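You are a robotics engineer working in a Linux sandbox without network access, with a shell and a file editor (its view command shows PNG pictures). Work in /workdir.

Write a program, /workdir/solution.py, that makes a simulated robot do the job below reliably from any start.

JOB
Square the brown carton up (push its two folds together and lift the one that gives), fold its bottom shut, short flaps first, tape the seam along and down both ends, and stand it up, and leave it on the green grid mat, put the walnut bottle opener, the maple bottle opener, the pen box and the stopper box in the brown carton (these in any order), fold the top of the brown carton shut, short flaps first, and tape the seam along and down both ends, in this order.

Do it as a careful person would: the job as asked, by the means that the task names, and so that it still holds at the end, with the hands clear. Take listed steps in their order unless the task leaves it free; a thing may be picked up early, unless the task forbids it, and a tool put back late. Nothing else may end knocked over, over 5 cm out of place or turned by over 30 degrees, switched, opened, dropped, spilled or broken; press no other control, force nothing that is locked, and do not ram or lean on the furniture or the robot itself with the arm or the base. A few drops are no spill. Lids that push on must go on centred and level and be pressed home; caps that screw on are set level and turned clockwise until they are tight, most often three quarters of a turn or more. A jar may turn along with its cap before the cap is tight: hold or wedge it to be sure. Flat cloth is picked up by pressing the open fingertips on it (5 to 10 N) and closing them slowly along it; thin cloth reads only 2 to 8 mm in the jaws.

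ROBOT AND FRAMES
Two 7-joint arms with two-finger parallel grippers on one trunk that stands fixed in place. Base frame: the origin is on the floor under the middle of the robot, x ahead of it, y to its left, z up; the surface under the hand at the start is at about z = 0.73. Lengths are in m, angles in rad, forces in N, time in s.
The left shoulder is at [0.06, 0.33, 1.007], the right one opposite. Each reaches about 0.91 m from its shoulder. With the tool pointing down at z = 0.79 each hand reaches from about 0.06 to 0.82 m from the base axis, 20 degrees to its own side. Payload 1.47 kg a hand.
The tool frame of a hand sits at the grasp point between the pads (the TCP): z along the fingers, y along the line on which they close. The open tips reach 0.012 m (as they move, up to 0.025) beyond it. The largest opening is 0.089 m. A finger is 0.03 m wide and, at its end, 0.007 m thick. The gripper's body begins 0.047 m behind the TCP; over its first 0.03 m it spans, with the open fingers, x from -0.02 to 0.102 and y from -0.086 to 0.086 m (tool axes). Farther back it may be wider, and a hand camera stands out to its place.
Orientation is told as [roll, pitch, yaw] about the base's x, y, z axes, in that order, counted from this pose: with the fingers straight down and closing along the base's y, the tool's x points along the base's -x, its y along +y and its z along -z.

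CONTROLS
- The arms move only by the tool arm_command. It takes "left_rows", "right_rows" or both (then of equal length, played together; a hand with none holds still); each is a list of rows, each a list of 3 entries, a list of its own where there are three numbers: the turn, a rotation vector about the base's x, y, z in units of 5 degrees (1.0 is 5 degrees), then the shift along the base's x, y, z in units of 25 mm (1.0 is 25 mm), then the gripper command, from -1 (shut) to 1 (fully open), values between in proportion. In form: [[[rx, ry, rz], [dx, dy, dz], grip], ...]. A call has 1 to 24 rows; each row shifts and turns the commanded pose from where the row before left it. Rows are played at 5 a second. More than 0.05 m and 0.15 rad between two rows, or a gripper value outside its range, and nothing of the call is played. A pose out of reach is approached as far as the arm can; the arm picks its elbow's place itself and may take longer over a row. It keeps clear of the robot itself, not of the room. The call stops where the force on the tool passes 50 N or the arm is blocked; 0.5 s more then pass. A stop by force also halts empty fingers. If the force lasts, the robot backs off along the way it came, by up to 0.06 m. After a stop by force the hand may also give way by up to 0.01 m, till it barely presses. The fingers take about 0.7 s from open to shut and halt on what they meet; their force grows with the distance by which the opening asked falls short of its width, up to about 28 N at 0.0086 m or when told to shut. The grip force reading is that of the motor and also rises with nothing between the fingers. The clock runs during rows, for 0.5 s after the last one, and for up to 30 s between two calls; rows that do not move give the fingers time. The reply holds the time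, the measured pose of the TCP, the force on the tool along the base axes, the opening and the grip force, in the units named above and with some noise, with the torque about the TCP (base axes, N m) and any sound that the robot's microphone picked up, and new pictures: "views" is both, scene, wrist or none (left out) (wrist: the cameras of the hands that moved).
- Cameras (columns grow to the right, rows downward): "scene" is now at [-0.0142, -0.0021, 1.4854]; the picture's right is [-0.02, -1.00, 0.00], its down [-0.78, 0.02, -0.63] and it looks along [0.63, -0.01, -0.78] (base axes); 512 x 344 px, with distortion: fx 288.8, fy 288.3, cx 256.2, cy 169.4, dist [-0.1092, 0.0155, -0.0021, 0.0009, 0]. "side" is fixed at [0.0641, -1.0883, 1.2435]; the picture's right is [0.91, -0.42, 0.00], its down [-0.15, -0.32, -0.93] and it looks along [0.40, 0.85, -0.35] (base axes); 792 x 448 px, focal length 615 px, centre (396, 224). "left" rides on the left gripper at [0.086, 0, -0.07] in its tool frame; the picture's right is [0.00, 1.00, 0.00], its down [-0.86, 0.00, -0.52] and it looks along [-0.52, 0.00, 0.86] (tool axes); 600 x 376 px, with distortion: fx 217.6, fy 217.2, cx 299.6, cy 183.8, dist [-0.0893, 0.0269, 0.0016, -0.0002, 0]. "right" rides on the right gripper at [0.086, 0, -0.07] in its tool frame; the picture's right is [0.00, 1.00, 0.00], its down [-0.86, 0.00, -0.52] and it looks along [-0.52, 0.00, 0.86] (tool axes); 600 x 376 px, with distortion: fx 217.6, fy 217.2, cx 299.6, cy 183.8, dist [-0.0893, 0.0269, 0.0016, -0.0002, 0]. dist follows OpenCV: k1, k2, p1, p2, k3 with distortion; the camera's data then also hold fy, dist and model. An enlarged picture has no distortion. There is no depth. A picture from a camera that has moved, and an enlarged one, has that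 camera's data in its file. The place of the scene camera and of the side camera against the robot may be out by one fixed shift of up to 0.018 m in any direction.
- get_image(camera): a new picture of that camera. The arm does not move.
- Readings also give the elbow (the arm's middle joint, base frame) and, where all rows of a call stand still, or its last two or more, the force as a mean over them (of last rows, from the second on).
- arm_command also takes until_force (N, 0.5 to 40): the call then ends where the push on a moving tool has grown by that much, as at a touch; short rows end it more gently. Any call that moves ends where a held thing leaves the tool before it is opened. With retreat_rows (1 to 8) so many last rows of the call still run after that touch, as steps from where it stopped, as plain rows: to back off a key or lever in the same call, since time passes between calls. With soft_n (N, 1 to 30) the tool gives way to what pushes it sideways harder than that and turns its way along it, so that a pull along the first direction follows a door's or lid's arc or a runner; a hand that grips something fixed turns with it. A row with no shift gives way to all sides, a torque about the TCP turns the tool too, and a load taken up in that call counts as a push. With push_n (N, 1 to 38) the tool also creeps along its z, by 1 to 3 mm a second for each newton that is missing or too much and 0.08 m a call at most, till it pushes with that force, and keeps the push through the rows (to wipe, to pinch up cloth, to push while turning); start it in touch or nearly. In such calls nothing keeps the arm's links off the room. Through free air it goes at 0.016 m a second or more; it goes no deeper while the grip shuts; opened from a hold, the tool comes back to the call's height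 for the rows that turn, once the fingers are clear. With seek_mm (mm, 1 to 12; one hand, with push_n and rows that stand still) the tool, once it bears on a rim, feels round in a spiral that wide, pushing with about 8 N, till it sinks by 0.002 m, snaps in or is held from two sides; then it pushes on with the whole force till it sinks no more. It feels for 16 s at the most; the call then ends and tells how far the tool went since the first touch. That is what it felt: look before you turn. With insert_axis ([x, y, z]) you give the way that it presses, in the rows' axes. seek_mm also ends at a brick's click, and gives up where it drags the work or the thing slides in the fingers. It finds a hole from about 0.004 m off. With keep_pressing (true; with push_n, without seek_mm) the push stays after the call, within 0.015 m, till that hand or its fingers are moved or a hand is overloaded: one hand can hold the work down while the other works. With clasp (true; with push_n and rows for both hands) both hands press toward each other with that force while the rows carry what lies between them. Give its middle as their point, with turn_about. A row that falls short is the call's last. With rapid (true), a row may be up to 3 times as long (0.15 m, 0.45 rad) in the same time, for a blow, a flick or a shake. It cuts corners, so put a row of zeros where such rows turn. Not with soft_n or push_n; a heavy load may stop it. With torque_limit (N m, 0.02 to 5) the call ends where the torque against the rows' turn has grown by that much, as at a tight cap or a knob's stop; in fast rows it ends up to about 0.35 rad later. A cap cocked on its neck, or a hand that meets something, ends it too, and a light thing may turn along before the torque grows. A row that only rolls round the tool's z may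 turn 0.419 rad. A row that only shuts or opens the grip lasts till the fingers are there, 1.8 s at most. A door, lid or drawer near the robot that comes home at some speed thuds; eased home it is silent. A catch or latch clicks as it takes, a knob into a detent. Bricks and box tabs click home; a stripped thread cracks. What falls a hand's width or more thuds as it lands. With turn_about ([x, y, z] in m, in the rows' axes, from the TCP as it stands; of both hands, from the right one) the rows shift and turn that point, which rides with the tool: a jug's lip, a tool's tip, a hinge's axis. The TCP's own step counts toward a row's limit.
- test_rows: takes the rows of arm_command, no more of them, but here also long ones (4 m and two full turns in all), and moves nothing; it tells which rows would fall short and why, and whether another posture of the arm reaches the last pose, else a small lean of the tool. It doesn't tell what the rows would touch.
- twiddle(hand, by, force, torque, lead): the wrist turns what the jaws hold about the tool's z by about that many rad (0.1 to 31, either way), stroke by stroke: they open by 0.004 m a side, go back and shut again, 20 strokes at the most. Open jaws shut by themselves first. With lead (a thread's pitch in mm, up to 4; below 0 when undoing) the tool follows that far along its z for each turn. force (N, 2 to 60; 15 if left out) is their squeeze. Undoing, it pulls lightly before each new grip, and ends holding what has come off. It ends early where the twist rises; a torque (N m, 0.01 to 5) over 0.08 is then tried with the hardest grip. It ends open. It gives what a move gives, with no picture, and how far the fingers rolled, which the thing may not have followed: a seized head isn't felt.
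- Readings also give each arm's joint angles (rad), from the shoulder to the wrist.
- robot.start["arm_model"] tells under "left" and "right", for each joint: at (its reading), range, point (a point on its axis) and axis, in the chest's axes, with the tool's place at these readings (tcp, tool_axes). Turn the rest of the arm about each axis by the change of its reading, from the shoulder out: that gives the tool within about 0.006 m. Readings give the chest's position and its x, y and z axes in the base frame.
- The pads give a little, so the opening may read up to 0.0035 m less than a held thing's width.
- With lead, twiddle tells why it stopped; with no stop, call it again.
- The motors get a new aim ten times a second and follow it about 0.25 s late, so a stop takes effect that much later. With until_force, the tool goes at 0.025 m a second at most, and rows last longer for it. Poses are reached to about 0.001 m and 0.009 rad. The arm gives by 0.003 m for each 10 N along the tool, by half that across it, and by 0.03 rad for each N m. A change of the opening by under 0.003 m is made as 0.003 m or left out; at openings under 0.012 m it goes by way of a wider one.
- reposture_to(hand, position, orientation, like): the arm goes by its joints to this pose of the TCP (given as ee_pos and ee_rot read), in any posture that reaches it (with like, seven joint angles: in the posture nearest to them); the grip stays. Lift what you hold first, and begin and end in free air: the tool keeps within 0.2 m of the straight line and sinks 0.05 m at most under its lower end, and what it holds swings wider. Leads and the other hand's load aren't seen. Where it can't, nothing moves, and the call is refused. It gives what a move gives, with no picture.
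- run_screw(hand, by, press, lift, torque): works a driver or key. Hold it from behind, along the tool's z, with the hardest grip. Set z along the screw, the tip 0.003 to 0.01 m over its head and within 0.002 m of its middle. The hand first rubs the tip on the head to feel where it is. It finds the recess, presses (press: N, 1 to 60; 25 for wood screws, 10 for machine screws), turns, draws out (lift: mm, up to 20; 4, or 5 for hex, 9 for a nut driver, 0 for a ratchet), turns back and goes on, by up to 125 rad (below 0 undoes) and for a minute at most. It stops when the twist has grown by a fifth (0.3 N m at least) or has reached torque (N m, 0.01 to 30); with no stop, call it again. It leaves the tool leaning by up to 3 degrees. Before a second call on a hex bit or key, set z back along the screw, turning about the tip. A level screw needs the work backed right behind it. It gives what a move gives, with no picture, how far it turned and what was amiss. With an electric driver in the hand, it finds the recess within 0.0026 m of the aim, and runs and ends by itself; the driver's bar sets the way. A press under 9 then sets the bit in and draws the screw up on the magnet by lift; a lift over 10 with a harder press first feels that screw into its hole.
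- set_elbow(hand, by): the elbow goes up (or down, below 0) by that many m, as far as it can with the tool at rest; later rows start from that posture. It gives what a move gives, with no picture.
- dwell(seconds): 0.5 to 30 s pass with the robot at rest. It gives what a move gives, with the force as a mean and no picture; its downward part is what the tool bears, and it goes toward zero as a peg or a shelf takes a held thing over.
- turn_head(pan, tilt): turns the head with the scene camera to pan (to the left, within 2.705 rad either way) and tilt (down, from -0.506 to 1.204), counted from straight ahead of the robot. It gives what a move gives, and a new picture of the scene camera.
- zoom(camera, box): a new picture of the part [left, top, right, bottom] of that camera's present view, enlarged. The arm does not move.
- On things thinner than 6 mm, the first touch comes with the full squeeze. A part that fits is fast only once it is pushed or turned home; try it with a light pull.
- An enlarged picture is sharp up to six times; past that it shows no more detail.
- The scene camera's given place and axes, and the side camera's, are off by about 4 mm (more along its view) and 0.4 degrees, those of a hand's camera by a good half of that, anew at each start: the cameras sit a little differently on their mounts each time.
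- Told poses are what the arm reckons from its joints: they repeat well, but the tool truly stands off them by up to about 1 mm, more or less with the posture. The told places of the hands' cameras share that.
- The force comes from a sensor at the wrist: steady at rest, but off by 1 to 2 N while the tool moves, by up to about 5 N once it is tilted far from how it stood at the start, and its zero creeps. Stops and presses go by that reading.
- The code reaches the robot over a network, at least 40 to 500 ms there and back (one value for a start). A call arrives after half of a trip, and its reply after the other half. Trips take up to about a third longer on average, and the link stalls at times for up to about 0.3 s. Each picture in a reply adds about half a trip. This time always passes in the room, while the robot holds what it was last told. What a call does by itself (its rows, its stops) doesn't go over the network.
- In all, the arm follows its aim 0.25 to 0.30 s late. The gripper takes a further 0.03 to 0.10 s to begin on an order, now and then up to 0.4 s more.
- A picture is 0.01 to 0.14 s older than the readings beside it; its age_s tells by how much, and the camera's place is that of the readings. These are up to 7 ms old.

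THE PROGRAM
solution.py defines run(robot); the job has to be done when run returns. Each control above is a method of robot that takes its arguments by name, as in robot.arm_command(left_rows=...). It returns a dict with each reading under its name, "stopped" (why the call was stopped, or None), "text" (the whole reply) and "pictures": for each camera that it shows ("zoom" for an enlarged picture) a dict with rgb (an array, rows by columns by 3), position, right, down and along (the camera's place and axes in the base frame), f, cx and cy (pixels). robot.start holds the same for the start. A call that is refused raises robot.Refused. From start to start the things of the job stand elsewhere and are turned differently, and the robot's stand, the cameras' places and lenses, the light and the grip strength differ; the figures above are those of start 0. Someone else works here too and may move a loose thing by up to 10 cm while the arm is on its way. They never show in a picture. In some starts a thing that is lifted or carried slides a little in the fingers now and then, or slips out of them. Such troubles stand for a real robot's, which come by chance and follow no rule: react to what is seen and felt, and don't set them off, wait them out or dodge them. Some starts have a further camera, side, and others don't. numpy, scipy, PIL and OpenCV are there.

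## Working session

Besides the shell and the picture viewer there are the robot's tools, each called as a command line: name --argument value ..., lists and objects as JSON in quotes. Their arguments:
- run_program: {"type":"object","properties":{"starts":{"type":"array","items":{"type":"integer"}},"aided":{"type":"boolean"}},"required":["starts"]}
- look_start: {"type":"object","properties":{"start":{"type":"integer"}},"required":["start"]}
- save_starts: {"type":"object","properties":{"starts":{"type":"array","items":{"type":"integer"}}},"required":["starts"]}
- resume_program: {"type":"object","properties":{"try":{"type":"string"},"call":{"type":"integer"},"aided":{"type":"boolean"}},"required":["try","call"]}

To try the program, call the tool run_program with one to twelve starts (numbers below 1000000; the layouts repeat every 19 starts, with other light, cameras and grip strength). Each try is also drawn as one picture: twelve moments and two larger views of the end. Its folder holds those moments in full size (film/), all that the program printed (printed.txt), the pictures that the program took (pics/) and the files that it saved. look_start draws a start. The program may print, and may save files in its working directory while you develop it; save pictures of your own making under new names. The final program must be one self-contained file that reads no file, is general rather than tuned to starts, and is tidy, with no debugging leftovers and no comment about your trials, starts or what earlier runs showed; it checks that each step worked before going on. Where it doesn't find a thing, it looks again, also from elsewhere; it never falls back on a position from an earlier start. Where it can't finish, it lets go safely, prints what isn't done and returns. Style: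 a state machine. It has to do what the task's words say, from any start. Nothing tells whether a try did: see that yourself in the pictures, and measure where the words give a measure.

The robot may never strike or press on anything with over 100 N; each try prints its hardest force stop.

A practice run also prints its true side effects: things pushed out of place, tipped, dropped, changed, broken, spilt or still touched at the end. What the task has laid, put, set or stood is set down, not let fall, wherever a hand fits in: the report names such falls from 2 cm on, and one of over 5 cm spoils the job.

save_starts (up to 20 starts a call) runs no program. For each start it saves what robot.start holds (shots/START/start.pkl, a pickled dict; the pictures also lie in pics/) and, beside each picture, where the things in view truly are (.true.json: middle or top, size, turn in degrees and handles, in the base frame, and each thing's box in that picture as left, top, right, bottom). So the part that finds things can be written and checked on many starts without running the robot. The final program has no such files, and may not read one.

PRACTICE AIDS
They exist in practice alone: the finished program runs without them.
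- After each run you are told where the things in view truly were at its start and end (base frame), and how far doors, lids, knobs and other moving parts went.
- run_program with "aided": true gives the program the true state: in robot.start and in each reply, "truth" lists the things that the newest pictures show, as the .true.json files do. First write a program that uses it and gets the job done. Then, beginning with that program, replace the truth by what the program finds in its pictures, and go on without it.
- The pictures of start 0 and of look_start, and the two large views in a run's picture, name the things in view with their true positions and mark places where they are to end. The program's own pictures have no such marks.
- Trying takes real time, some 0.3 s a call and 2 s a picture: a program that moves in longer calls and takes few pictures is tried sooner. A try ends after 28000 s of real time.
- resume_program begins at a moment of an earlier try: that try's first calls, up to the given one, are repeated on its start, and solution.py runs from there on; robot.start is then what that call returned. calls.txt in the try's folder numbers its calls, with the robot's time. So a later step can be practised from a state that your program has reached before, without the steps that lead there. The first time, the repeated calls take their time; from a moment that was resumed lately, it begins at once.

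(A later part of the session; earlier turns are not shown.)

```bash
cd /workdir && cat src/a_base.py src/b_things.py
```

```text
"""Squares, tapes, fills and closes a carton with two arms and a tape gun."""
import re
from collections import Counter, namedtuple
from contextlib import contextmanager, suppress
from functools import partial
from itertools import product

import cv2
import numpy as np
from scipy import ndimage
from scipy.optimize import least_squares
from scipy.spatial.transform import Rotation

DEG = np.pi / 180
EX, EY, EZ = np.eye(3)
HANDS = ('left', 'right')
SIDE = {'left': 1, 'right': -1}
HAND_DOWN = np.diag([-1.0, 1.0, -1.0])
WIDEST = 0.089
FINGER_HALF = 0.015
WRIST, REACH = 0.247, 0.705
TABLE = 0.73

# The carton, between the middles of its boards.
HALF_LONG, HALF_WIDE, HALF_HIGH, FLAP, BOARD = 0.1118, 0.077, 0.048, 0.076, 0.0036
TOP, END = HALF_HIGH + BOARD / 2, HALF_LONG + BOARD / 2
ON_FLAPS = TABLE + FLAP + HALF_HIGH
WORK_YAW = 15
MAT = (0.3, 0.45)

# The tape gun in its own frame: x from the handle to the nose, z up as it lies.
GUN_HEIGHT = 0.029
GUN_GRASP = np.array([-0.0605, -0.017, 0.003])
GUN_ROLLER = np.array([0.141, -0.051, 0.0])
ROLLER_RADIUS = 0.012
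TAIL = 0.043


class Trouble(Exception):
    """A step did not go as planned."""


# ---------------------------------------------------------------- geometry

def vec(*numbers):
    return np.array(numbers, float)


def unit(v):
    return v / (np.linalg.norm(v, axis=-1, keepdims=True) + 1e-12)


def sin(degrees):
    return np.sin(degrees * DEG)


def cos(degrees):
    return np.cos(degrees * DEG)


def turn(axis, degrees):
    return Rotation.from_rotvec(np.asarray(axis, float) * degrees * DEG).as_matrix()


def turn_vector(rotation):
    return Rotation.from_matrix(rotation).as_rotvec()


def tool(along, camera):
    """The hand's axes, with its fingers along one direction and its camera toward another."""
    z = unit(along)
    x = unit(camera - z * (camera @ z))
    return np.column_stack([x, np.cross(z, x), z])


def leaning(camera, toward, degrees):
    """A hand that points down, with its wrist leaning toward a level direction."""
    return turn(unit(np.cross(EZ, toward)), degrees) @ tool(-EZ, camera)


def tip_reach(width):
    """How far the fingertips stand beyond the TCP at an opening."""
    return np.interp(width, [0, 0.03, 0.05, 0.07, WIDEST], [0.025, 0.025, 0.023, 0.019, 0.012])


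class Place:
    """A level frame: where a thing is and how it is turned; also the carton's shear, and what the gun rests on."""

    def __init__(self, x, y, z, yaw, shear=90.0, rest='plate'):
        self.point, self.yaw, self.shear, self.rest = vec(x, y, z), yaw, shear, rest
        self.axes = turn(EZ, yaw)
        self.ex, self.ey, _ = self.axes.T

    def at(self, x, y, z):
        return self.point + self.axes @ vec(x, y, z)

    def local(self, points):
        return (points - self.point) @ self.axes


# ---------------------------------------------------------------- motion

# Joint angles about which the arms work.
POSTURE = {
    'park': {'left': [-0.3, 0.0, 0.0, 2.1, 0.0, 1.0, -0.6], 'right': [0.3, 0.0, 0.0, 2.1, 0.0, 1.0, 0.6]},
    'lookout': {'left': [0.5, 0.0, -0.2, 1.9, 0.0, 1.2, -2.6], 'right': [-0.3, 0.1, 0.0, 1.8, 0.0, 1.3, 2.7]},
    'fold': {'left': [0.5, 0.6, 0.1, 1.6, 0.0, 0.9, 2.2], 'right': [0.0, 0.5, -0.2, 1.8, 0.1, 1.1, 1.4]},
    'upend': [-0.2, 0.5, 1.2, 2.4, 0.3, -0.8, -1.8],
    'pinch': {'left': [0.3, 0.6, 0.3, 1.3, 0.0, 0.9, 0.8], 'right': [0.0, 0.4, 0.0, 1.5, 0.0, 1.1, 0.0]},
    'gun': [-0.3, 0.3, 0.0, 1.8, 0.0, 0.9, 2.5],
    'tipped': [-0.7, 0.5, 0.1, 1.8, 0.5, 1.2, 2.2],
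    'tape': [-0.3, 0.38, -0.2, 2.32, 0.05, -0.7, 1.3],
    'aside': [0.1, 0.12, -0.2, 1.23, 0.2, 1.76, -1.4],
    'fill': [-0.3, 0.2, 0.0, 1.8, 0.0, 1.1, 0.0],
    'clasp': {'left': [0.6, 0.3, -0.3, 2.3, 1.9, 1.1, -2.5], 'right': [-0.6, 0.9, 0.4, 1.4, 0.6, 1.5, -2.2]},
}
PARK = {'left': vec(0.36, 0.52, 1.12), 'right': vec(0.36, -0.56, 1.12)}
ASIDE = vec(0.55, 0.33, 1.2)
LOOKOUT = {'left': vec(0.45, 0.05, 1.06), 'right': vec(0.48, -0.52, 1.06)}


class Chain:
    """The kinematics of one arm, used to pick postures that keep clear of the joints' limits."""

    def __init__(self, model, chest, chest_axes):
        self.zero = np.array(model['at'])
        self.low, self.high = np.array(model['range']).T
        self.points = chest + np.array(model['point']) @ chest_axes
        self.axes = np.array(model['axis']) @ chest_axes
        self.tcp = chest + np.array(model['tcp']) @ chest_axes
        self.tool = (np.array(model['tool_axes']) @ chest_axes).T

    def forward(self, joints):
        """The TCP, the tool's axes, the Jacobian and the joints' places at some joint angles."""
        turns = Rotation.from_rotvec(self.axes * (joints - self.zero)[:, None]).as_matrix()
        rotation, shift, points, axes = np.eye(3), np.zeros(3), [], []
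        for point, axis, turned in zip(self.points, self.axes, turns):
            points.append(rotation @ point + shift)
            axes.append(rotation @ axis)
            shift, rotation = shift + rotation @ (point - turned @ point), rotation @ turned
        tcp = rotation @ self.tcp + shift
        jacobian = np.vstack([np.cross(axes, tcp - points).T, 0.3 * np.array(axes).T])
        return tcp, rotation @ self.tool, jacobian, points

    def solve(self, point, axes, seed, ease=True):
        """The joint angles near the seed that reach a pose, eased off their limits; None if there are none."""
        joints = np.clip(seed, self.low, self.high)
        for count in range(0 if ease else 15, 60):
            tcp, rotation, jacobian, _ = self.forward(joints)
            error = np.r_[point - tcp, 0.3 * turn_vector(axes @ rotation.T)]
            if count >= 15 and np.linalg.norm(error) < 3e-4:
                return joints
            away = 2 * (np.clip(joints, self.low + 0.2, self.high - 0.2) - joints) * (count < 15)
            if ease and count >= 15:
                jacobian = jacobian * (np.abs(joints - np.clip(joints, self.low + 0.03, self.high - 0.03)) == 0)
            inverse = jacobian.T @ np.linalg.inv(jacobian @ jacobian.T + 1e-4 * np.eye(6))
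            step = inverse @ (error - jacobian @ away) + away
            joints = np.clip(joints + step * min(1, 0.3 / (np.abs(step).max() + 1e-9)), self.low, self.high)
        return None


class Aim:
    """A waypoint of a hand; what is left out stays as it is."""

    def __init__(self, point=None, axes=None, width=None, rows=1):
        self.point, self.axes, self.width, self.rows = point, axes, width, rows


class Arms:
    """Keeps the commanded poses of the hands and turns waypoints into rows."""

    def __init__(self, robot):
        self.robot = robot
        self.reading = robot.start
        chest = np.array(robot.start['chest position']), np.array(robot.start['chest axes'])
        self.chain = {hand: Chain(robot.start['arm_model'][hand], *chest) for hand in HANDS}
        self.point, self.axes, self.loads = {}, {}, {}
        self.sounds = ''
        self.opening = {hand: self.width(hand) for hand in HANDS}
        for hand in HANDS:
            self.sync(hand)

    def pose(self, hand):
        turned = Rotation.from_euler('xyz', self.reading[hand + '_ee_rot']).as_matrix()
        return np.array(self.reading[hand + '_ee_pos']), turned @ HAND_DOWN

    def force(self, hand):
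        return np.array(self.reading[hand + '_ft_force'])

    def width(self, hand):
        return self.reading[hand + '_gripper_width']

    def joints(self, hand):
        return np.array(self.reading[hand + '_joint angles'])

    def spare_reach(self, hand, aim):
        """How much farther from the shoulder the wrist could be in a pose."""
        return REACH - np.linalg.norm(aim.point - WRIST * aim.axes[:, 2] - self.chain[hand].points[1])

    def homeward(self, hand, point):
        """The level direction from a point to the shoulder."""
        return unit((self.chain[hand].points[1] - point) * (1, 1, 0))

    def over(self, hand, aim):
        """A point in free air over a pose."""
        return aim.point - 0.1 * aim.axes[:, 2] + 0.11 * EZ + 0.04 * self.homeward(hand, aim.point)

    def reachable(self, hand, aim):
        """A pose, drawn back toward the robot where the arm is too short for it."""
        return Aim(aim.point - 1.2 * max(0.0, 0.02 - self.spare_reach(hand, aim)) * EX, aim.axes, aim.width)

    def balls(self, camera):
        """Balls (x, y, z, radius) that cover those parts of the arms that a camera may see."""
        balls = []
        for hand in HANDS:
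            point, axes = self.pose(hand)
            half, tip = self.width(hand) / 2, tip_reach(self.width(hand))
            parts = [(x, side * (half + y), z, radius) for side in (1, -1) for x in (-0.009, 0.009) for y, z, radius in
                     ((0.003, tip - 0.005, 0.01), (0.004, tip - 0.017, 0.011), (0.008, tip - 0.032, 0.015),
                      (0.018, -0.035, 0.02), (0.02, -0.055, 0.025))]
            if camera != hand:
                parts += [(0, 0, z, 0.06) for z in (-0.095, -0.13, -0.17, -0.21)] + [(0.085, 0, -0.09, 0.04)]
                joints = self.chain[hand].forward(self.joints(hand))[3]
                balls += [(*centre, 0.075) for first, last in zip(joints, joints[1:])
                          for centre in np.linspace(first, last, 7)]
            balls += [(*(point + axes @ part[:3]), part[3]) for part in parts]
        return np.array(balls)

    def heard(self, sound):
        """Whether a sound was picked up since this was last asked."""
        sounds, self.sounds = self.sounds, ''
        return sound in sounds

    def sync(self, hand):
        """Takes a hand's measured pose as its commanded one."""
        self.point[hand], self.axes[hand] = self.pose(hand)

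    def _rows(self, paths, step, swing):
        """Cuts the paths into rows; each row comes with the state that it ends in."""
        state = {hand: (self.point[hand], self.axes[hand], self.opening[hand]) for hand in paths}
        rows = {hand: [] for hand in paths}
        for index in range(max(map(len, paths.values()))):
            legs, count = {}, 1
            for hand, path in paths.items():
                aim = path[index] if index < len(path) else Aim()
                point, axes, width = state[hand]
                shift = np.zeros(3) if aim.point is None else aim.point - point
                twist = np.zeros(3) if aim.axes is None else turn_vector(aim.axes @ axes.T)
                legs[hand] = shift, twist, width if aim.width is None else aim.width
                length = max(np.linalg.norm(shift) / step, np.linalg.norm(twist) / swing)
                count = max(count, aim.rows, int(np.ceil(length - 1e-6)))
            for hand, (shift, twist, width) in legs.items():
                grip = float(np.clip(2 * width / WIDEST - 1, -1, 1))
                row = [(twist / count / (5 * DEG)).tolist(), (shift / count / 0.025).tolist(), grip]
                for _ in range(count):
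                    point, axes, _ = state[hand]
                    state[hand] = point + shift / count, turn(twist, 1 / count / DEG) @ axes, width
                    rows[hand].append((row, state[hand]))
        return rows

    def move(self, step=0.04, swing=0.12, rest=0, touch=None, **paths):
        """Runs each named hand through its waypoints. Tells whether a touch ended the move."""
        paths = {hand: list(path) for hand, path in paths.items()}
        if rest:
            longest = max(map(len, paths.values()))
            for path in paths.values():
                path += [Aim()] * (longest - len(path)) + [Aim(rows=rest)]
        rows = self._rows(paths, step, swing)
        options = {} if touch is None else {'until_force': touch}
        for first in range(0, max(map(len, rows.values())), 24):
            part = {hand: rows[hand][first:first + 24] for hand in rows}
            self.reading = self.robot.arm_command(
                **{hand + '_rows': [row for row, _ in part[hand]] for hand in part}, **options)
            self.sounds += ' '.join(re.findall('^heard.*', self.reading['text'], re.MULTILINE))
            for hand in part:
                self.point[hand], self.axes[hand], self.opening[hand] = part[hand][-1][1]
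            why = self.reading['stopped']
            if why:
                for hand in HANDS:
                    self.sync(hand)
            self.check_loads()
            if why:
                if 'left the tool' in why:
                    reached = first + int(re.search(r'\d+', why).group()) - 1
                    return self.move(step, swing, 0, touch,
                                     **{hand: [Aim(*state) for _, state in rows[hand][reached:]] for hand in rows})
                if touch is None:
                    raise Trouble(why)
                return True
            for hand in part:
                self._check_arrival(hand)
        return False

    def check_loads(self):
        """Notices a held thing that has slipped out."""
        for hand, (name, width) in list(self.loads.items()):
            if self.width(hand) < width / 2:
                del self.loads[hand]
                raise Trouble(f'the {name} slipped out of the {hand} hand')

    def _check_arrival(self, hand):
        slack = 0.005 + 0.0008 * np.linalg.norm(self.force(hand))
        miss = np.linalg.norm(self.pose(hand)[0] - self.point[hand])
        if miss > slack:
            self.sync(hand)
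            if miss > 0.03:
                raise Trouble(f'the {hand} hand fell short by {miss:.3f} m')

    def go(self, hand, *path, **options):
        return self.move(**{hand: path}, **options)

    def shift(self, hand, by, **options):
        return self.go(hand, Aim(self.point[hand] + by), **options)

    def grasp(self, hand, name, least, most):
        """Shuts the fingers on a thing of a known width, which from then on is watched for slipping out."""
        self.go(hand, Aim(width=0, rows=5))
        if not least < self.width(hand) < most:
            raise Trouble(f'the {hand} hand did not get hold of the {name}')
        self.loads[hand] = name, self.width(hand)

    def release(self, hand, width):
        self.loads.pop(hand, None)
        self.go(hand, Aim(width=width, rows=4))

    def approach(self, newtons=6, **paths):
        """A slow move on which nothing ought to be met."""
        if self.move(step=0.005, swing=0.05, touch=newtons, **paths):
            raise Trouble('a hand met something on its way')

    def wind(self, hand, aim, **options):
        """Goes straight to a pose in free air, rolling the wrist the way round that keeps it off its limit."""
        point, axes, chain = self.point[hand], self.axes[hand], self.chain[hand]
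        normal = np.cross(axes[:, 2], aim.axes[:, 2])
        tilt = np.arctan2(np.linalg.norm(normal), axes[:, 2] @ aim.axes[:, 2]) / DEG
        normal = unit(normal)
        roll = turn_vector((turn(normal, tilt) @ axes).T @ aim.axes)[2] / DEG

        def path(degrees):
            return [Aim(point + (aim.point - point) * k,
                        turn(normal, tilt * k) @ axes @ turn(EZ, degrees * k), aim.width)
                    for k in np.linspace(0, 1, int(abs(degrees) / 25) + 2)[1:]]

        def room(waypoints):
            joints = self.joints(hand)
            for waypoint in waypoints:
                joints = chain.solve(waypoint.point, waypoint.axes, joints, ease=False)
                if joints is None:
                    return -1.0
            return chain.high[6] - abs(joints[6])

        short, long = path(roll), path(roll - np.copysign(360, roll))
        self.go(hand, *(short if room(short) >= min(0.3, room(long)) else long), **options)

    def swing_to(self, hand, point, axes, like, splits=3):
        """Goes by the joints to a pose in free air, in a posture like the given one; in parts, if it swings wide."""
        chain, start = self.chain[hand], self.joints(hand)
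        solved = chain.solve(point, axes, np.array(like))
        goal = np.array(like) if solved is None else solved
        way = np.array([chain.forward(joints)[0] for joints in np.linspace(start, goal, 9)])
        sag = way[[0, -1], 2].min() - way[:, 2].min()
        bow = np.linalg.norm(way - np.linspace(way[0], way[-1], 9), axis=1).max()
        if not splits or solved is None or (sag < 0.025 and bow < 0.2):
            angles = Rotation.from_matrix(axes @ HAND_DOWN).as_euler('xyz')
            try:
                self.reading = self.robot.reposture_to(
                    hand=hand, position=point.tolist(), orientation=angles.tolist(), like=goal.tolist())
            except self.robot.Refused:
                if not splits:
                    raise
            else:
                self.sync(hand)
                self.check_loads()
                if self.reading['stopped']:
                    raise Trouble(f"a change of posture was stopped: {self.reading['stopped']}")
                return
        between = (start + goal) / 2
        between += np.linalg.pinv(chain.forward(between)[2][:3]) @ ((sag + 0.03) * EZ)
        self.swing_to(hand, *chain.forward(between)[:2], between, splits - 1)
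        self.swing_to(hand, point, axes, goal, splits - 1)

    def park(self, *hands):
        for hand in hands:
            self.swing_to(hand, PARK[hand], tool(-EZ, EX), POSTURE['park'][hand])

    def press(self, hand, way, newtons, free, stiffness, most):
        """Creeps along a direction till the push over the free reading is as asked. Returns the way gone."""
        gone = 0.0
        for _ in range(14):
            lack = newtons + (self.force(hand) - free) @ way
            if -0.4 * newtons < lack < 0.2 * newtons:
                return gone
            step = np.clip(lack / stiffness, -0.004, 0.004)
            gone += step
            if gone > most:
                break
            self.shift(hand, step * way, rest=2)
        raise Trouble(f'the {hand} hand found nothing to press on')


# ---------------------------------------------------------------- the things

FLAT, FLAT_SHEAR = (0.246, 0.372), 2
OPEN, SHORTS_IN, HALF_SHUT, SHUT = (0, 0, 0, 0), (10, 50, 10, 50), (35, 52, 35, 52), (90, 90, 90, 90)
GUN = 'tape gun'
GUN_HOLD = tool(-EZ, -EX)
UPRIGHT, TIPPED = (0, 0), 40
HANDLE = 0.131, 0.021, -0.0875, -0.017
PLATE = [(-0.042, -0.035), (-0.042, 0.024), (0.07, 0.024), (0.15, -0.057)]

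# What the gun may rest on: how far it is then rolled and its nose raised, where it is gripped, and its thickness there.
Rest = namedtuple('Rest', 'rolled raised grasp thick')
RESTS = {
    'plate': Rest(0, 0, GUN_GRASP, 0.022),
    'hub': Rest(180, 0, (-0.132, 0.017, 0.003), 0.022),
    'rim': Rest(-90, 22, (0.036, 0, 0.076), 0.054),
    'roller': Rest(90, 7, (0.036, 0, 0.076), 0.054),
    'nose': Rest(-90, -50, (-0.067, 0, 0.165), 0.034),
}

# A good's size; its berth in the carton; where along it and at what pitch it is held; the hand's roll in the berth.
Good = namedtuple('Good', 'size berth offset pitch roll')
GOODS = {
    'maple bottle opener': Good((0.128, 0.048, 0.022), (-0.016, -0.04), -0.011, 25, 10),
    'stopper box': Good((0.095, 0.044, 0.038), (0.035, 0.053), 0.014, 0, -18),
    'walnut bottle opener': Good((0.128, 0.048, 0.022), (-0.016, -0.04), -0.011, 25, 10),
    'pen box': Good((0.15, 0.04, 0.026), (-0.016, -0.025), 0.0, 25, 10),
}
BERTH_YAW = 7
FLOOR = np.dstack([*np.mgrid[-0.07:0.071:0.002, -0.104:0.105:0.002], np.full((71, 105), -0.02)])
OPENER_SIDE = [(-0.064, 0.009), (-0.055, 0.0165), (0.025, 0.024), (0.048, 0.024), (0.059, 0.019), (0.064, 0.01)]

# A colour is a stroke of some radius in the plane of log(red / green) and log(green / blue); the table is at zero.
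COLOURS = {
    'table': ((0.0, 0.0), (0.0, 0.0), 0.17),
    'mat': ((-0.42, 0.14), (-0.8, 0.2), 0.25),
    'carton': ((0.19, 0.29), (0.45, 0.9), 0.18),
    GUN: ((0.42, 0.85), (1.0, 0.14), 0.42),
    'handle': ((0.55, 0.12), (1.15, 0.15), 0.24),
    'maple bottle opener': ((0.06, 0.16), (0.12, 0.21), 0.09),
    'walnut bottle opener': ((0.15, 0.04), (0.24, 0.12), 0.095),
    'pen box': ((-0.13, -0.26), (-0.45, -0.53), 0.17),
    'stopper box': ((0.38, -0.03), (0.9, 0.03), 0.2),
}


# A shape is a list of convex bodies, each given by its corners. One with only four is a cover that hides the others.

def rectangle(long, wide, x=0.0, y=0.0):
    return [(x + i * long / 2, y + j * wide / 2) for i, j in ((1, 1), (-1, 1), (-1, -1), (1, -1))]


def prism(place, outline, low, high):
    flat = np.array(outline) @ place.axes.T[:2] + place.point * (1, 1, 0)
    return np.vstack([flat + low * EZ, flat + high * EZ])


def mat_shape(place):
    return [prism(place, rectangle(*MAT), TABLE, TABLE + 0.0005)]


def good_shape(name, place, cut=0.0):
    """A good, less some share of its height at the foot."""
    long, wide, high = GOODS[name].size
    outline = [(x, side * y) for x, y in OPENER_SIDE for side in (1, -1)] if 'opener' in name else rectangle(long, wide)
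    return [prism(place, outline, TABLE + cut * high, TABLE + high)]


def gun_shape(place):
    """The gun's roll and handle, and its plate unless that is under them."""
    rolled, raised, *_ = RESTS[place.rest]
    axes = place.axes @ turn(EY, -raised) @ turn(EX, rolled)
    roll = [(0.036 + 0.054 * cos(angle), 0.009 + 0.054 * sin(angle)) for angle in range(0, 360, 15)]
    bodies = [np.array([(x, y, z) for z in levels for x, y in outline]) @ axes.T for outline, levels in
              ((roll, (-0.024, 0.024)), (rectangle(*HANDLE), (-0.013, 0.013)), (PLATE, [-GUN_HEIGHT]))]
    middle = vec(*place.point[:2], TABLE - np.vstack(bodies)[:, 2].min())
    return [middle + body for body in (bodies if rolled else bodies[:-1])]


def carton_shape(middle, axes, shear, flaps):
    """The carton's walls and its eight flaps. The near, left, far and right upper ones are folded in by some angles."""
    inner = np.array(rectangle(-0.15, -0.22))[[0, 3, 2, 1]] @ [[sin(shear), -cos(shear), 0], EY]
    walls, bodies = [], []
    for first, last, high, angle in zip(inner, np.roll(inner, -1, axis=0), (0.048, 0.044) * 2, flaps):
        along = unit(last - first)
        inward = vec(along[1], -along[0], 0)
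        board = np.array([first, last, last - BOARD * inward, first - BOARD * inward])
        walls += [board + high * EZ, board - high * EZ]
        board = board + 0.003 * np.outer([1, -1, -1, 1], along)
        for hinge, way in ((high, cos(angle) * EZ + sin(angle) * inward), (-high, -EZ)):
            bodies.append(np.vstack([board, board + FLAP * way]) + hinge * EZ)
    return [middle + body @ axes.T for body in (np.vstack(walls), *bodies)]


def lying_shape(place):
    """The carton on one of its long walls; its place is under the middle of that wall."""
    middle = place.at(0, -0.075 * cos(place.shear), BOARD + 0.075 * sin(place.shear))
    return carton_shape(middle, np.column_stack([EZ, place.ey, -place.ex]), place.shear, OPEN)


def standing_shape(place, flaps):
    """The carton on its lower flaps, or on its bottom if it stands too low for that."""
    shape = carton_shape(place.point, place.axes, place.shear, flaps)
    return shape if place.point[2] > TABLE + 2 * HALF_HIGH else shape[:1] + shape[1::2]


def clearance(place, size, points):
    """The least level distance of some points from a rectangle."""
    over = np.abs(place.local(points)[:, :2]) - np.array(size) / 2
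    return (np.linalg.norm(np.maximum(over, 0), axis=1) + np.minimum(over.max(axis=1), 0)).min()


def apart(first, second):
    """How far two places of a thing are apart, a turn counted by the way that its ends go; the ends are alike."""
    return np.linalg.norm((first.point - second.point)[:2]) + 0.08 * abs(sin(first.yaw - second.yaw))


def gun_moved(first, second):
    way = max(np.linalg.norm(first.at(x, 0, 0) - second.at(x, 0, 0)) for x in (-0.08, 0.08))
    return way > 0.03 or first.rest != second.rest


def gun_grip(gun, pitch, roll):
    """A hand round the gun, with its wrist leaning toward the nose and toward the gun's right."""
    rest, axes = RESTS[gun.rest], gun.axes @ turn(EX, roll) @ turn(EY, pitch) @ GUN_HOLD
    return Aim(gun.at(*rest.grasp) - 0.02 * abs(sin(roll)) * axes[:, 2], axes, rest.thick + 0.028)


def footprint(shape):
    """Points close together all round the foot of a shape."""
    feet = [np.float32(body[:, :2]) for body in shape]
    hulls = [np.pad(cv2.convexHull(foot)[:, 0], ((0, 0), (0, 1))) for foot in feet]
    return np.vstack([np.linspace(first, last, 2 + int(np.linalg.norm(last - first) / 0.01))
                      for hull in hulls for first, last in zip(hull, np.roll(hull, 1, axis=0))])
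```

```bash
cd /workdir && sed -n 685,712p src/d_job.py; cat tmp/i2.py | head -60; ls runs/096_start224 | tr '\n' ' ' | head -c 2500; echo; sed -n 1,200p dev.py
```

```text
        """Takes the gun off the carton, then the left hand unless it holds the flaps, and draws the gun back."""
        arms, box = self.arms, self.box
        along, over, tilt = self.roller_place()
        if over < 0.025:
            along += np.sign(along) * np.interp(abs(along), [HALF_LONG - 0.01, END], [0, 0.025])
            tilt = 60 if along > 0.1 else tilt
            arms.go('right', self.roller(along, over + 0.004, tilt), step=0.01)
        if not self.holding_flaps and arms.point['left'][2] < box.point[2] + 0.2:
            arms.shift('left', 0.03 * EZ, step=0.01)
            arms.go('left', Aim(box.at(0, 0.07, 0.21)), Aim(box.at(0, 0.2, 0.31)), Aim(ASIDE))
        way_back = [key for key in ((0.05, 0.07, 40), (-0.1, 0.07, 0), (-0.24, 0.04, -30)) if key[0] < along]
        arms.go('right', self.roller(along, max(over, 0.03), tilt), *(self.roller(*key) for key in way_back),
                self.gun_ready()[0])
        return 'put_gun' if 'right' in arms.loads else 'review_gun'

    def put_gun(self):
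        """Lays the gun in its place and checks that it lies there."""
        arms, home = self.arms, self.gun_home
        tip = TIPPED if self.lean == UPRIGHT else 0
        above = self.gun_grasp(home, 0.18, tip)
        arms.swing_to('right', above.point, above.axes, POSTURE['tipped'])
        arms.go('right', self.gun_grasp(home, 0.03, tip), step=0.02)
        arms.go('right', *(self.gun_grasp(home, 0.006, share * tip) for share in (1, 0.75, 0.5, 0.25, 0)),
                step=0.008, swing=0.08, rest=2)
        arms.go('right', self.gun_grasp(home, -0.002), step=0.003, touch=7)
        arms.release('right', 0.05)
        arms.go('right', self.gun_grasp(home, 0.07), step=0.02)
        self.gun = self.find_gun_below(home)
import sys,glob; sys.path.insert(0,'/workdir/tools')
from vv import *
CELL=0.002
def floor(v,b):
    x,y=np.meshgrid(np.arange(-0.07,0.0701,CELL),np.arange(-0.104,0.1041,CELL),indexing='ij')
    P=b.point+np.dstack([x,y,0*x-0.01])@b.axes.T
    light=np.log(cv2.GaussianBlur(v.picture['rgb'].astype(np.float32),(0,0),1.2)+6)
    return np.dstack([v.read(p,P) for p in cv2.split(light)]),P,v.read(v.free,P)
rows=[]
for run in sys.argv[1:]:
    fs=sorted(glob.glob(f'/workdir/runs/{run}/p*_inside.pkl')); D=[pickle.load(open(f,'rb')) for f in fs]
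    F=[floor(mk(d['views'][0]),d['box']) for d in D]; ims=[]
    for k in range(1,4):
        k=min(k,len(F)-1)
        ch=F[k][0]-F[k-1][0]; ch-=np.median(ch,axis=(0,1)); t=ch[...,:2]-ch[...,1:]
        m=np.sqrt((ch.mean(2)/0.35)**2+(t**2).sum(2)/0.15**2)*(F[k][2]>.5)*(F[k-1][2]>.5)
        ims+=[np.uint8(np.clip(np.exp(F[k][0])[...,::-1]*1.6,0,255)),np.uint8(np.dstack([np.clip(m*100,0,255)]*2+[ndimage.binary_opening(m>1,iterations=4)*255]))]
    rows.append(np.hstack(ims))
cv2.imwrite('/workdir/tmp/m.png',cv2.resize(np.vstack(rows),None,fx=2,fy=2))
calls.txt film film.png log.txt m000_survey.pkl m011_find_things.pkl m016_make_room.pkl m017_square.pkl m036_upend.pkl m046_overfold.pkl m054_short_flaps.pkl m063_long_flaps.pkl m071_shut.pkl m076_take_gun.pkl m084_lift_gun.pkl m089_first_end.pkl m109_seam.pkl m115_last_end.pkl m120_down_end.pkl m126_leave_seam.pkl m131_put_gun.pkl m141_check_tape.pkl m149_turn_over.pkl m165_seek_good.pkl m172_pick.pkl m179_stow.pkl m191_pick.pkl m198_fetch.pkl m204_pick.pkl m211_stow.pkl m224_pick.pkl m231_stow.pkl m245_pick.pkl m251_review_carton.pkl m251_review_goods.pkl m256_seek_good.pkl m260_retrieve.pkl m269_review_carton.pkl m269_review_goods.pkl m274_seek_good.pkl m278_retrieve.pkl m287_review_carton.pkl m287_review_goods.pkl m292_seek_good.pkl m296_retrieve.pkl m305_review_carton.pkl m305_review_goods.pkl m310_shift_carton.pkl m313_review_carton.pkl m318_seek_good.pkl m325_short_flaps.pkl m334_long_flaps.pkl m342_shut.pkl m347_take_gun.pkl m355_lift_gun.pkl m360_first_end.pkl m380_seam.pkl m389_last_end.pkl m393_down_end.pkl m399_leave_seam.pkl m405_put_gun.pkl m415_check_tape.pkl m423_finish.pkl m425_stop.pkl p084_gun.pkl p089_gun.pkl p091_gun.pkl p145_tape.pkl p148_tape.pkl p169_inside.pkl p190_inside.pkl p223_inside.pkl p244_inside.pkl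 p260_inside.pkl p278_inside.pkl p296_inside.pkl p322_inside.pkl p355_gun.pkl p360_gun.pkl p362_gun.pkl p419_tape.pkl p422_tape.pkl pics printed.txt s250_pick.json s250_pick.png s268_retrieve.json s268_retrieve.png s286_retrieve.json s286_retrieve.png s304_retrieve.json s304_retrieve.png s324_seek_good.json s324_seek_good.png solution.py v012_maple.pkl v013_stopper.pkl v014_walnut.pkl v015_pen.pkl v016_tape.pkl v017_lying.pkl v020_lying.pkl v037_lying.pkl v047_standing.pkl v055_standing.pkl v072_standing.pkl v080_tape.pkl v140_tape.pkl v142_standing.pkl v150_standing.pkl v165_standing.pkl v167_standing.pkl v172_maple.pkl v175_maple.pkl v181_standing.pkl v194_stopper.pkl v207_stopper.pkl v213_standing.pkl v227_walnut.pkl v233_standing.pkl v248_pen.pkl v256_standing.pkl v258_standing.pkl v274_standing.pkl v276_standing.pkl v292_standing.pkl v294_standing.pkl v310_standing.pkl v318_standing.pkl v320_standing.pkl v326_standing.pkl v343_standing.pkl v351_tape.pkl v414_tape.pkl v416_standing.pkl v_cal.pkl 
"""development harness: logging, truth, state save/restore"""
import sys,os,pickle,json,time,traceback; sys.path.insert(0,'/workdir')
import numpy as np, main as M, lib
from main import *
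M.Place.rest='plate'
np.set_printoptions(precision=4,suppress=True,linewidth=220)
CAMS=pickle.load(open('/workdir/shots/0/start.pkl','rb'))
LO,HI=np.array(CAMS['arm_model']['left']['range']).T
SHOWQ=False
class Spy:
    """wraps the robot: counts calls, keeps the truth, logs"""
    def __init__(s,robot,n0=0):
        s._r=robot; s.start=robot.start; s.Refused=robot.Refused; s.n=n0; s.truth={}; s.seen=set(); s.last=robot.start; s.note(robot.start); s.showq=SHOWQ; s.at={}; s.job=None; s.goods=True; s.prev=None; s.log=open('log.txt','w')
    def note(s,r):
        if r.get('truth'): s.seen={t['name'] for t in r['truth']}
        for t in r.get('truth') or []: s.truth[t['name']]=t
        if 'left_ee_pos' in r: s.last=r
    def moved(s):
        """loose things that changed place, and the place of held things in the hand"""
        o=''; job=s.job
        for n in(*GOODS,'red tape gun','green grid mat'):
            if n not in s.seen: continue
            t=s.truth[n]; p=np.array(t.get('centre',t.get('top'))); hand=None
            for h,(name,_) in (job.arms.loads.items() if job else()):
                if name in n: hand=h
            if hand:
                R=Rotation.from_euler('xyz',s.last[hand+'_ee_rot']).as_matrix()@HAND_DOWN; p=R.T@(p-s.last[hand+'_ee_pos'])
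            k=(hand,p,t['yaw']); old=s.at.get(n)
            if old is None or old[0]!=hand or np.linalg.norm(old[1]-p)>(0.003 if hand else 0.005) or (not hand and abs((old[2]-k[2]+90)%180-90)>4):
                s.at[n]=k
                if old: o+=f" [{n.split()[-2] if 'gun' in n else n[:3]} {'in' if hand else 'at'} {np.round(p*1000).astype(int).tolist()}{'' if hand else ' y%.0f t%s'%(t['yaw'],t.get('tilt'))}]"
        return o
    def rol(s):
        J=s.job; t=s.truth.get('red tape gun')
        if not(J and J.hold and 'right' in J.arms.loads and getattr(J,'now','') in('first_end','down_end')): return ''
        old=J.arms.reading; J.arms.reading=s.last; a=J.roller_place(); p,R=J.arms.pose('right'); J.arms.reading=old; o=f' rol {a[0]*1e3:.1f} {a[1]*1e3:.1f} {a[2]:.0f}'
        if 'red tape gun' in s.seen:
            c=np.array(t['centre']); z=-R[:,2]; e=c-np.array(t['handles'][0]); e=unit(e); z=unit(z-e*(z@e)); x=turn(z,-np.degrees(np.arctan2(0.0173,0.0933)))@e; y=np.cross(z,x)
            q=J.box.local(c+0.1432*x-0.051*y); o+=f' true {q[1]*1e3:.1f} {(q[2]-TOP)*1e3:.1f} x{q[0]*1e3:.1f}'
        return o
    def ang(s):
        T=s.truth
        if 'brown carton' not in T: return ''
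        a=' '.join(''.join(w[0] for w in n.split()[2:])[:2]+'%d'%t['now']+('' if n in s.seen else '?') for n,t in sorted(T.items()) if 'now' in t and t['now'] and not n.endswith(('back wall','right wall')) and abs(t['now'])>2.5)
        if s.goods and T['brown carton']['centre'][2]<0.79 and 'pen box' in T:
            c=T['brown carton']; B=Place(*c['centre'],c['yaw']+90)
            for n in GOODS:
                d=B.axes.T@(np.array(T[n]['centre'])-B.at(-0.077,0,-0.05))
                if abs(d[0])<0.08 and abs(d[1])<0.12 and n in s.seen: a+=f" {n[:3]}{np.round(d*1000).astype(int).tolist()}/{(T[n]['yaw']-B.yaw+45)%90-45:.0f}/{T[n].get('tilt')}"
        c=T['brown carton']; a+=' c%s y%s t%s'%(c['centre'],c['yaw'],c['tilt']); k=a.replace('?',''); same=k==getattr(s,'prev',None); s.prev=k; return '' if same else a
    def __getattr__(s,name):
        f=getattr(s._r,name)
        def call(**k):
            s.n+=1
            try: r=f(**k)
            except s.Refused as e:
                print(s.n,name,'REFUSED',e,file=s.log,flush=True); raise
            s.note(r)
            if name in('arm_command','reposture_to','set_elbow'):
                fr=sys._getframe(1)
                while fr.f_back and not isinstance(fr.f_locals.get('self'),M.Job) and fr.f_code.co_filename.endswith('main.py'): fr=fr.f_back
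                o=f"{s.n} {fr.f_code.co_name}:{fr.f_lineno} t{r['clock']:.0f}"
                for h in HANDS:
                    if not(h+'_rows' in k or k.get('hand')==h):
                        if np.linalg.norm(r[h+'_ft_force'])>3: o+=f" {h[0]}{np.linalg.norm(r[h+'_ft_force']):.0f}N"
                    else:
                        q=np.array(r[h+'_joint angles']); m=np.minimum(q-LO,HI-q)
                        o+=f" {h[0].upper()}{np.round(r[h+'_ee_pos'],3).tolist()} F{np.round(r[h+'_ft_force'],1).tolist()} w{r[h+'_gripper_width']*1000:.0f}".replace(', ',' ')
                        if m.min()<0.25: o+=f' !J{m.argmin()+1}={q[m.argmin()]:.2f}'
                        if (name=='reposture_to' and k.get('hand')==h) or (s.showq and h+'_rows' in k): o+=(' q'+str(np.round(q,1).tolist())+' e'+str(np.round(r[h+'_elbow'],2).tolist())).replace(', ',' ')
                ex=[l[:260] if 'reach' in l else l[:90] for l in r['text'].split('\n') if l and not l.startswith(('clock','left_','right_','chest','head','left joints','right joints','stops so far'))]
                print(o+s.rol(),s.ang()+s.moved(),*ex,file=s.log,flush=True)
            return r
        return call
def tplace(t,flip=False):
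    yaw=t['yaw']+(90 if t['size'][1]>t['size'][0] else 0)
    return Place(*t['centre'],yaw)
def true_place(T,name):
    try:
        if name in GOODS: return tplace(T[name])
        if name==GUN: return Place(*T['red tape gun']['centre'],T['red tape gun']['yaw'])
        t=T['brown carton']; sh=T['brown carton left wall']['now']
        if name!='standing carton': return Place(*t['centre'][:2],TABLE,t['yaw']+90,sh)
        l,r=(np.array(T[f'brown carton {h} wall']['centre']) for h in HANDS)
        if (l-r)[1]<0: l,r=r,l
        d=l-r; return Place(*(l+r)/2,np.degrees(np.arctan2(d[1],d[0]))-90,sh)
    except KeyError: return None
RealEyes=M.Eyes
class TruthEyes(RealEyes):
    """the real eyes, with every look saved and compared with the truth"""
    def view(s,camera,picture):
        v=RealEyes.view(s,camera,picture); v.rec=dict(camera=camera,picture=picture,balls=s.arms.balls(camera),white=v.white,fault=s.faults[camera]); s.recs=getattr(s,'recs',[])+[v.rec]; return v
    def peek(s,name,hands,shape=None):
        s.recs=[]
        for h in hands: s.glance(h)
        if shape is not None: s.zoom(np.vstack(shape)*(1,1,0)+(0,0,s.arms.point['right'][2]-0.05),0.08)
        pickle.dump(dict(name=name,views=s.recs,truth=s.robot.truth,box=s.robot.job.box,pose={h:s.arms.pose(h) for h in HANDS},reading={k:v for k,v in s.arms.reading.items() if k!='pictures'}),open(f'p{s.robot.n:03d}_{name}.pkl','wb')); s.recs=[]
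    def gun_in_hand(s):
        s.recs=[]; n=None
        try: n=RealEyes.gun_in_hand(s); return n
        finally:
            t=s.robot.truth.get('red tape gun'); p,R=s.arms.pose('right'); o=''
            if t: c=R.T@(np.array(t['centre'])-p); e=R.T@(np.array(t['handles'][0])-p)-c; o=f"true {np.round(c*1000,1)} {np.degrees(np.arctan2(e[2],e[0])):.1f}"
            print('   hold',None if n is None else np.round(n*[1e3,1e3,1e3,1,1],1),o,file=s.robot.log,flush=True)
            pickle.dump(dict(views=s.recs,truth=s.robot.truth,pose={h:s.arms.pose(h) for h in HANDS}),open(f'p{s.robot.n:03d}_gun.pkl','wb')); s.recs=[]
    def tape_shares(s,box,hand):
        s.recs=[]; r=RealEyes.tape_shares(s,box,hand); print('   tape',hand,np.round(r,2),file=s.robot.log,flush=True)
        pickle.dump(dict(views=s.recs,truth=s.robot.truth,box=box),open(f'p{s.robot.n:03d}_tape.pkl','wb')); s.recs=[]; return r
    def contents(s,box):
        s.recs=[]; r=RealEyes.contents(s,box); pickle.dump(dict(views=s.recs,truth=s.robot.truth,box=box,map=r),open(f'p{s.robot.n:03d}_inside.pkl','wb')); s.recs=[]; return r
    def calibrate(s,views):
        m=RealEyes.calibrate(s,views); t=s.robot.truth.get('green grid mat'); pickle.dump(dict(views=s.recs,truth=s.robot.truth),open('v_cal.pkl','wb')); s.recs=[]
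        print('   cal',np.round((m.point-t['top'])[:2]*1000,1) if t else m.point,round(m.yaw,2),{c[0]:np.round(f*1000,1).tolist() for c,f in s.faults.items()},file=s.robot.log); return m
    def seek(s,name,views,guess,*a,**k):
        r=None; s.recs=[]; s.shares=[]
        try: r=RealEyes.seek(s,name,views,guess,*a,**k); return r
        finally:
            t=true_place(s.robot.truth,name); pickle.dump(dict(name=name,views=s.recs,guess=guess,true=t,truth=s.robot.truth,got=r),open(f'v{s.robot.n:03d}_{name.split()[0]}.pkl','wb'))
            o='none' if r is None else f"n{r.score} {np.round(r.form).astype(int).tolist()} "+(f"at {np.round(r.place.point[:2],3)} {r.place.yaw:.0f}" if t is None else f"err {np.round((r.place.point-t.point)[:2]*1000,1)} {(r.place.yaw-t.yaw+90)%180-90:.1f} sh{t.shear:.0f}")
            print('   see',name,s.recs[-1]['camera'] if s.recs else '',len(s.recs),'q'+'/'.join('%.0f'%(100*q) for q in s.shares),o,file=s.robot.log,flush=True); s.recs=[]
def snap(job,name,pt=None,rad=0.2,cam='side'):
    pt=job.box.point+0.04*EZ if pt is None else pt
    c=CAMS['pictures'][cam]; u=lib.proj(c,pt); d=(pt-c['position'])@c['along']; k=c['f']*rad/d; H,W=c['rgb'].shape[:2]
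    try: lib.save(job.robot.zoom(camera=cam,box=[int(b) for b in(max(0,u[0]-k*W/H),max(0,u[1]-k),min(W,u[0]+k*W/H),min(H,u[1]+k))])['pictures']['zoom'],name)
    except job.robot.Refused: pass
SKIP=('robot','arms','eyes')
def drive(robot,resume=None,state='survey',until='stop',truth=True,snaps=True,after=None,force=None,patch=None):
    mem=pickle.load(open(resume,'rb')) if resume else None
    spy=Spy(robot,mem['n'] if mem else 0)
    M.Eyes=TruthEyes
    if mem: spy.start=dict(mem['start'],**{k:v for k,v in robot.start.items() if k!='pictures'}); spy.start.update({k:v for k,v in mem['reading'].items() if k not in robot.start})
    job=spy.job=M.Job(spy)
    if mem:
        job.__dict__.update(mem['job']); job.arms.point,job.arms.axes,job.arms.opening,job.arms.loads=mem['arms']; state=mem['state']; spy.truth={**mem['truth'],**spy.truth}
        job.eyes.__dict__.update(mem.get('eyes',{})); state=force or state; job.__dict__.update(patch or {})
    t0=time.time(); said=[]; M.print=lambda *a:print(*a,file=spy.log) if a[0].startswith('   ') else (said.append(a),print('!!',*a),print('!!',*a,file=spy.log))
    try:
        while True:
            pickle.dump(dict(n=spy.n,state=state,job={k:v for k,v in job.__dict__.items() if k not in SKIP},arms=(job.arms.point,job.arms.axes,job.arms.opening,job.arms.loads),truth=spy.truth,
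                eyes={k:v for k,v in job.eyes.__dict__.items() if k not in('robot','r','arms','recs')},
                reading={k:v for k,v in job.arms.reading.items() if k!='pictures'},start={k:v for k,v in spy.start.items() if k!='pictures'}),open(f'm{spy.n:03d}_{state}.pkl','wb'))
            if state in(until,'stop'): break
            print(f'{spy.n}:{state}',end=' '); print('==',state,file=spy.log)
            old=job.now=state; nf=len(said); state=job.step(state)
            if (snaps or len(said)>nf and state!='stop') and job.box is not None: snap(job,f's{spy.n:03d}_{old}')
        if after: after(job)
    except Trouble as e:
        print('TROUBLE',e); print('TROUBLE',e,file=spy.log); snap(job,'s999',job.mat.point+0.15*EZ,0.3)
    except Exception: traceback.print_exc(file=sys.stdout)
    spy.log.close(); print('real',round(time.time()-t0))
    return job
```

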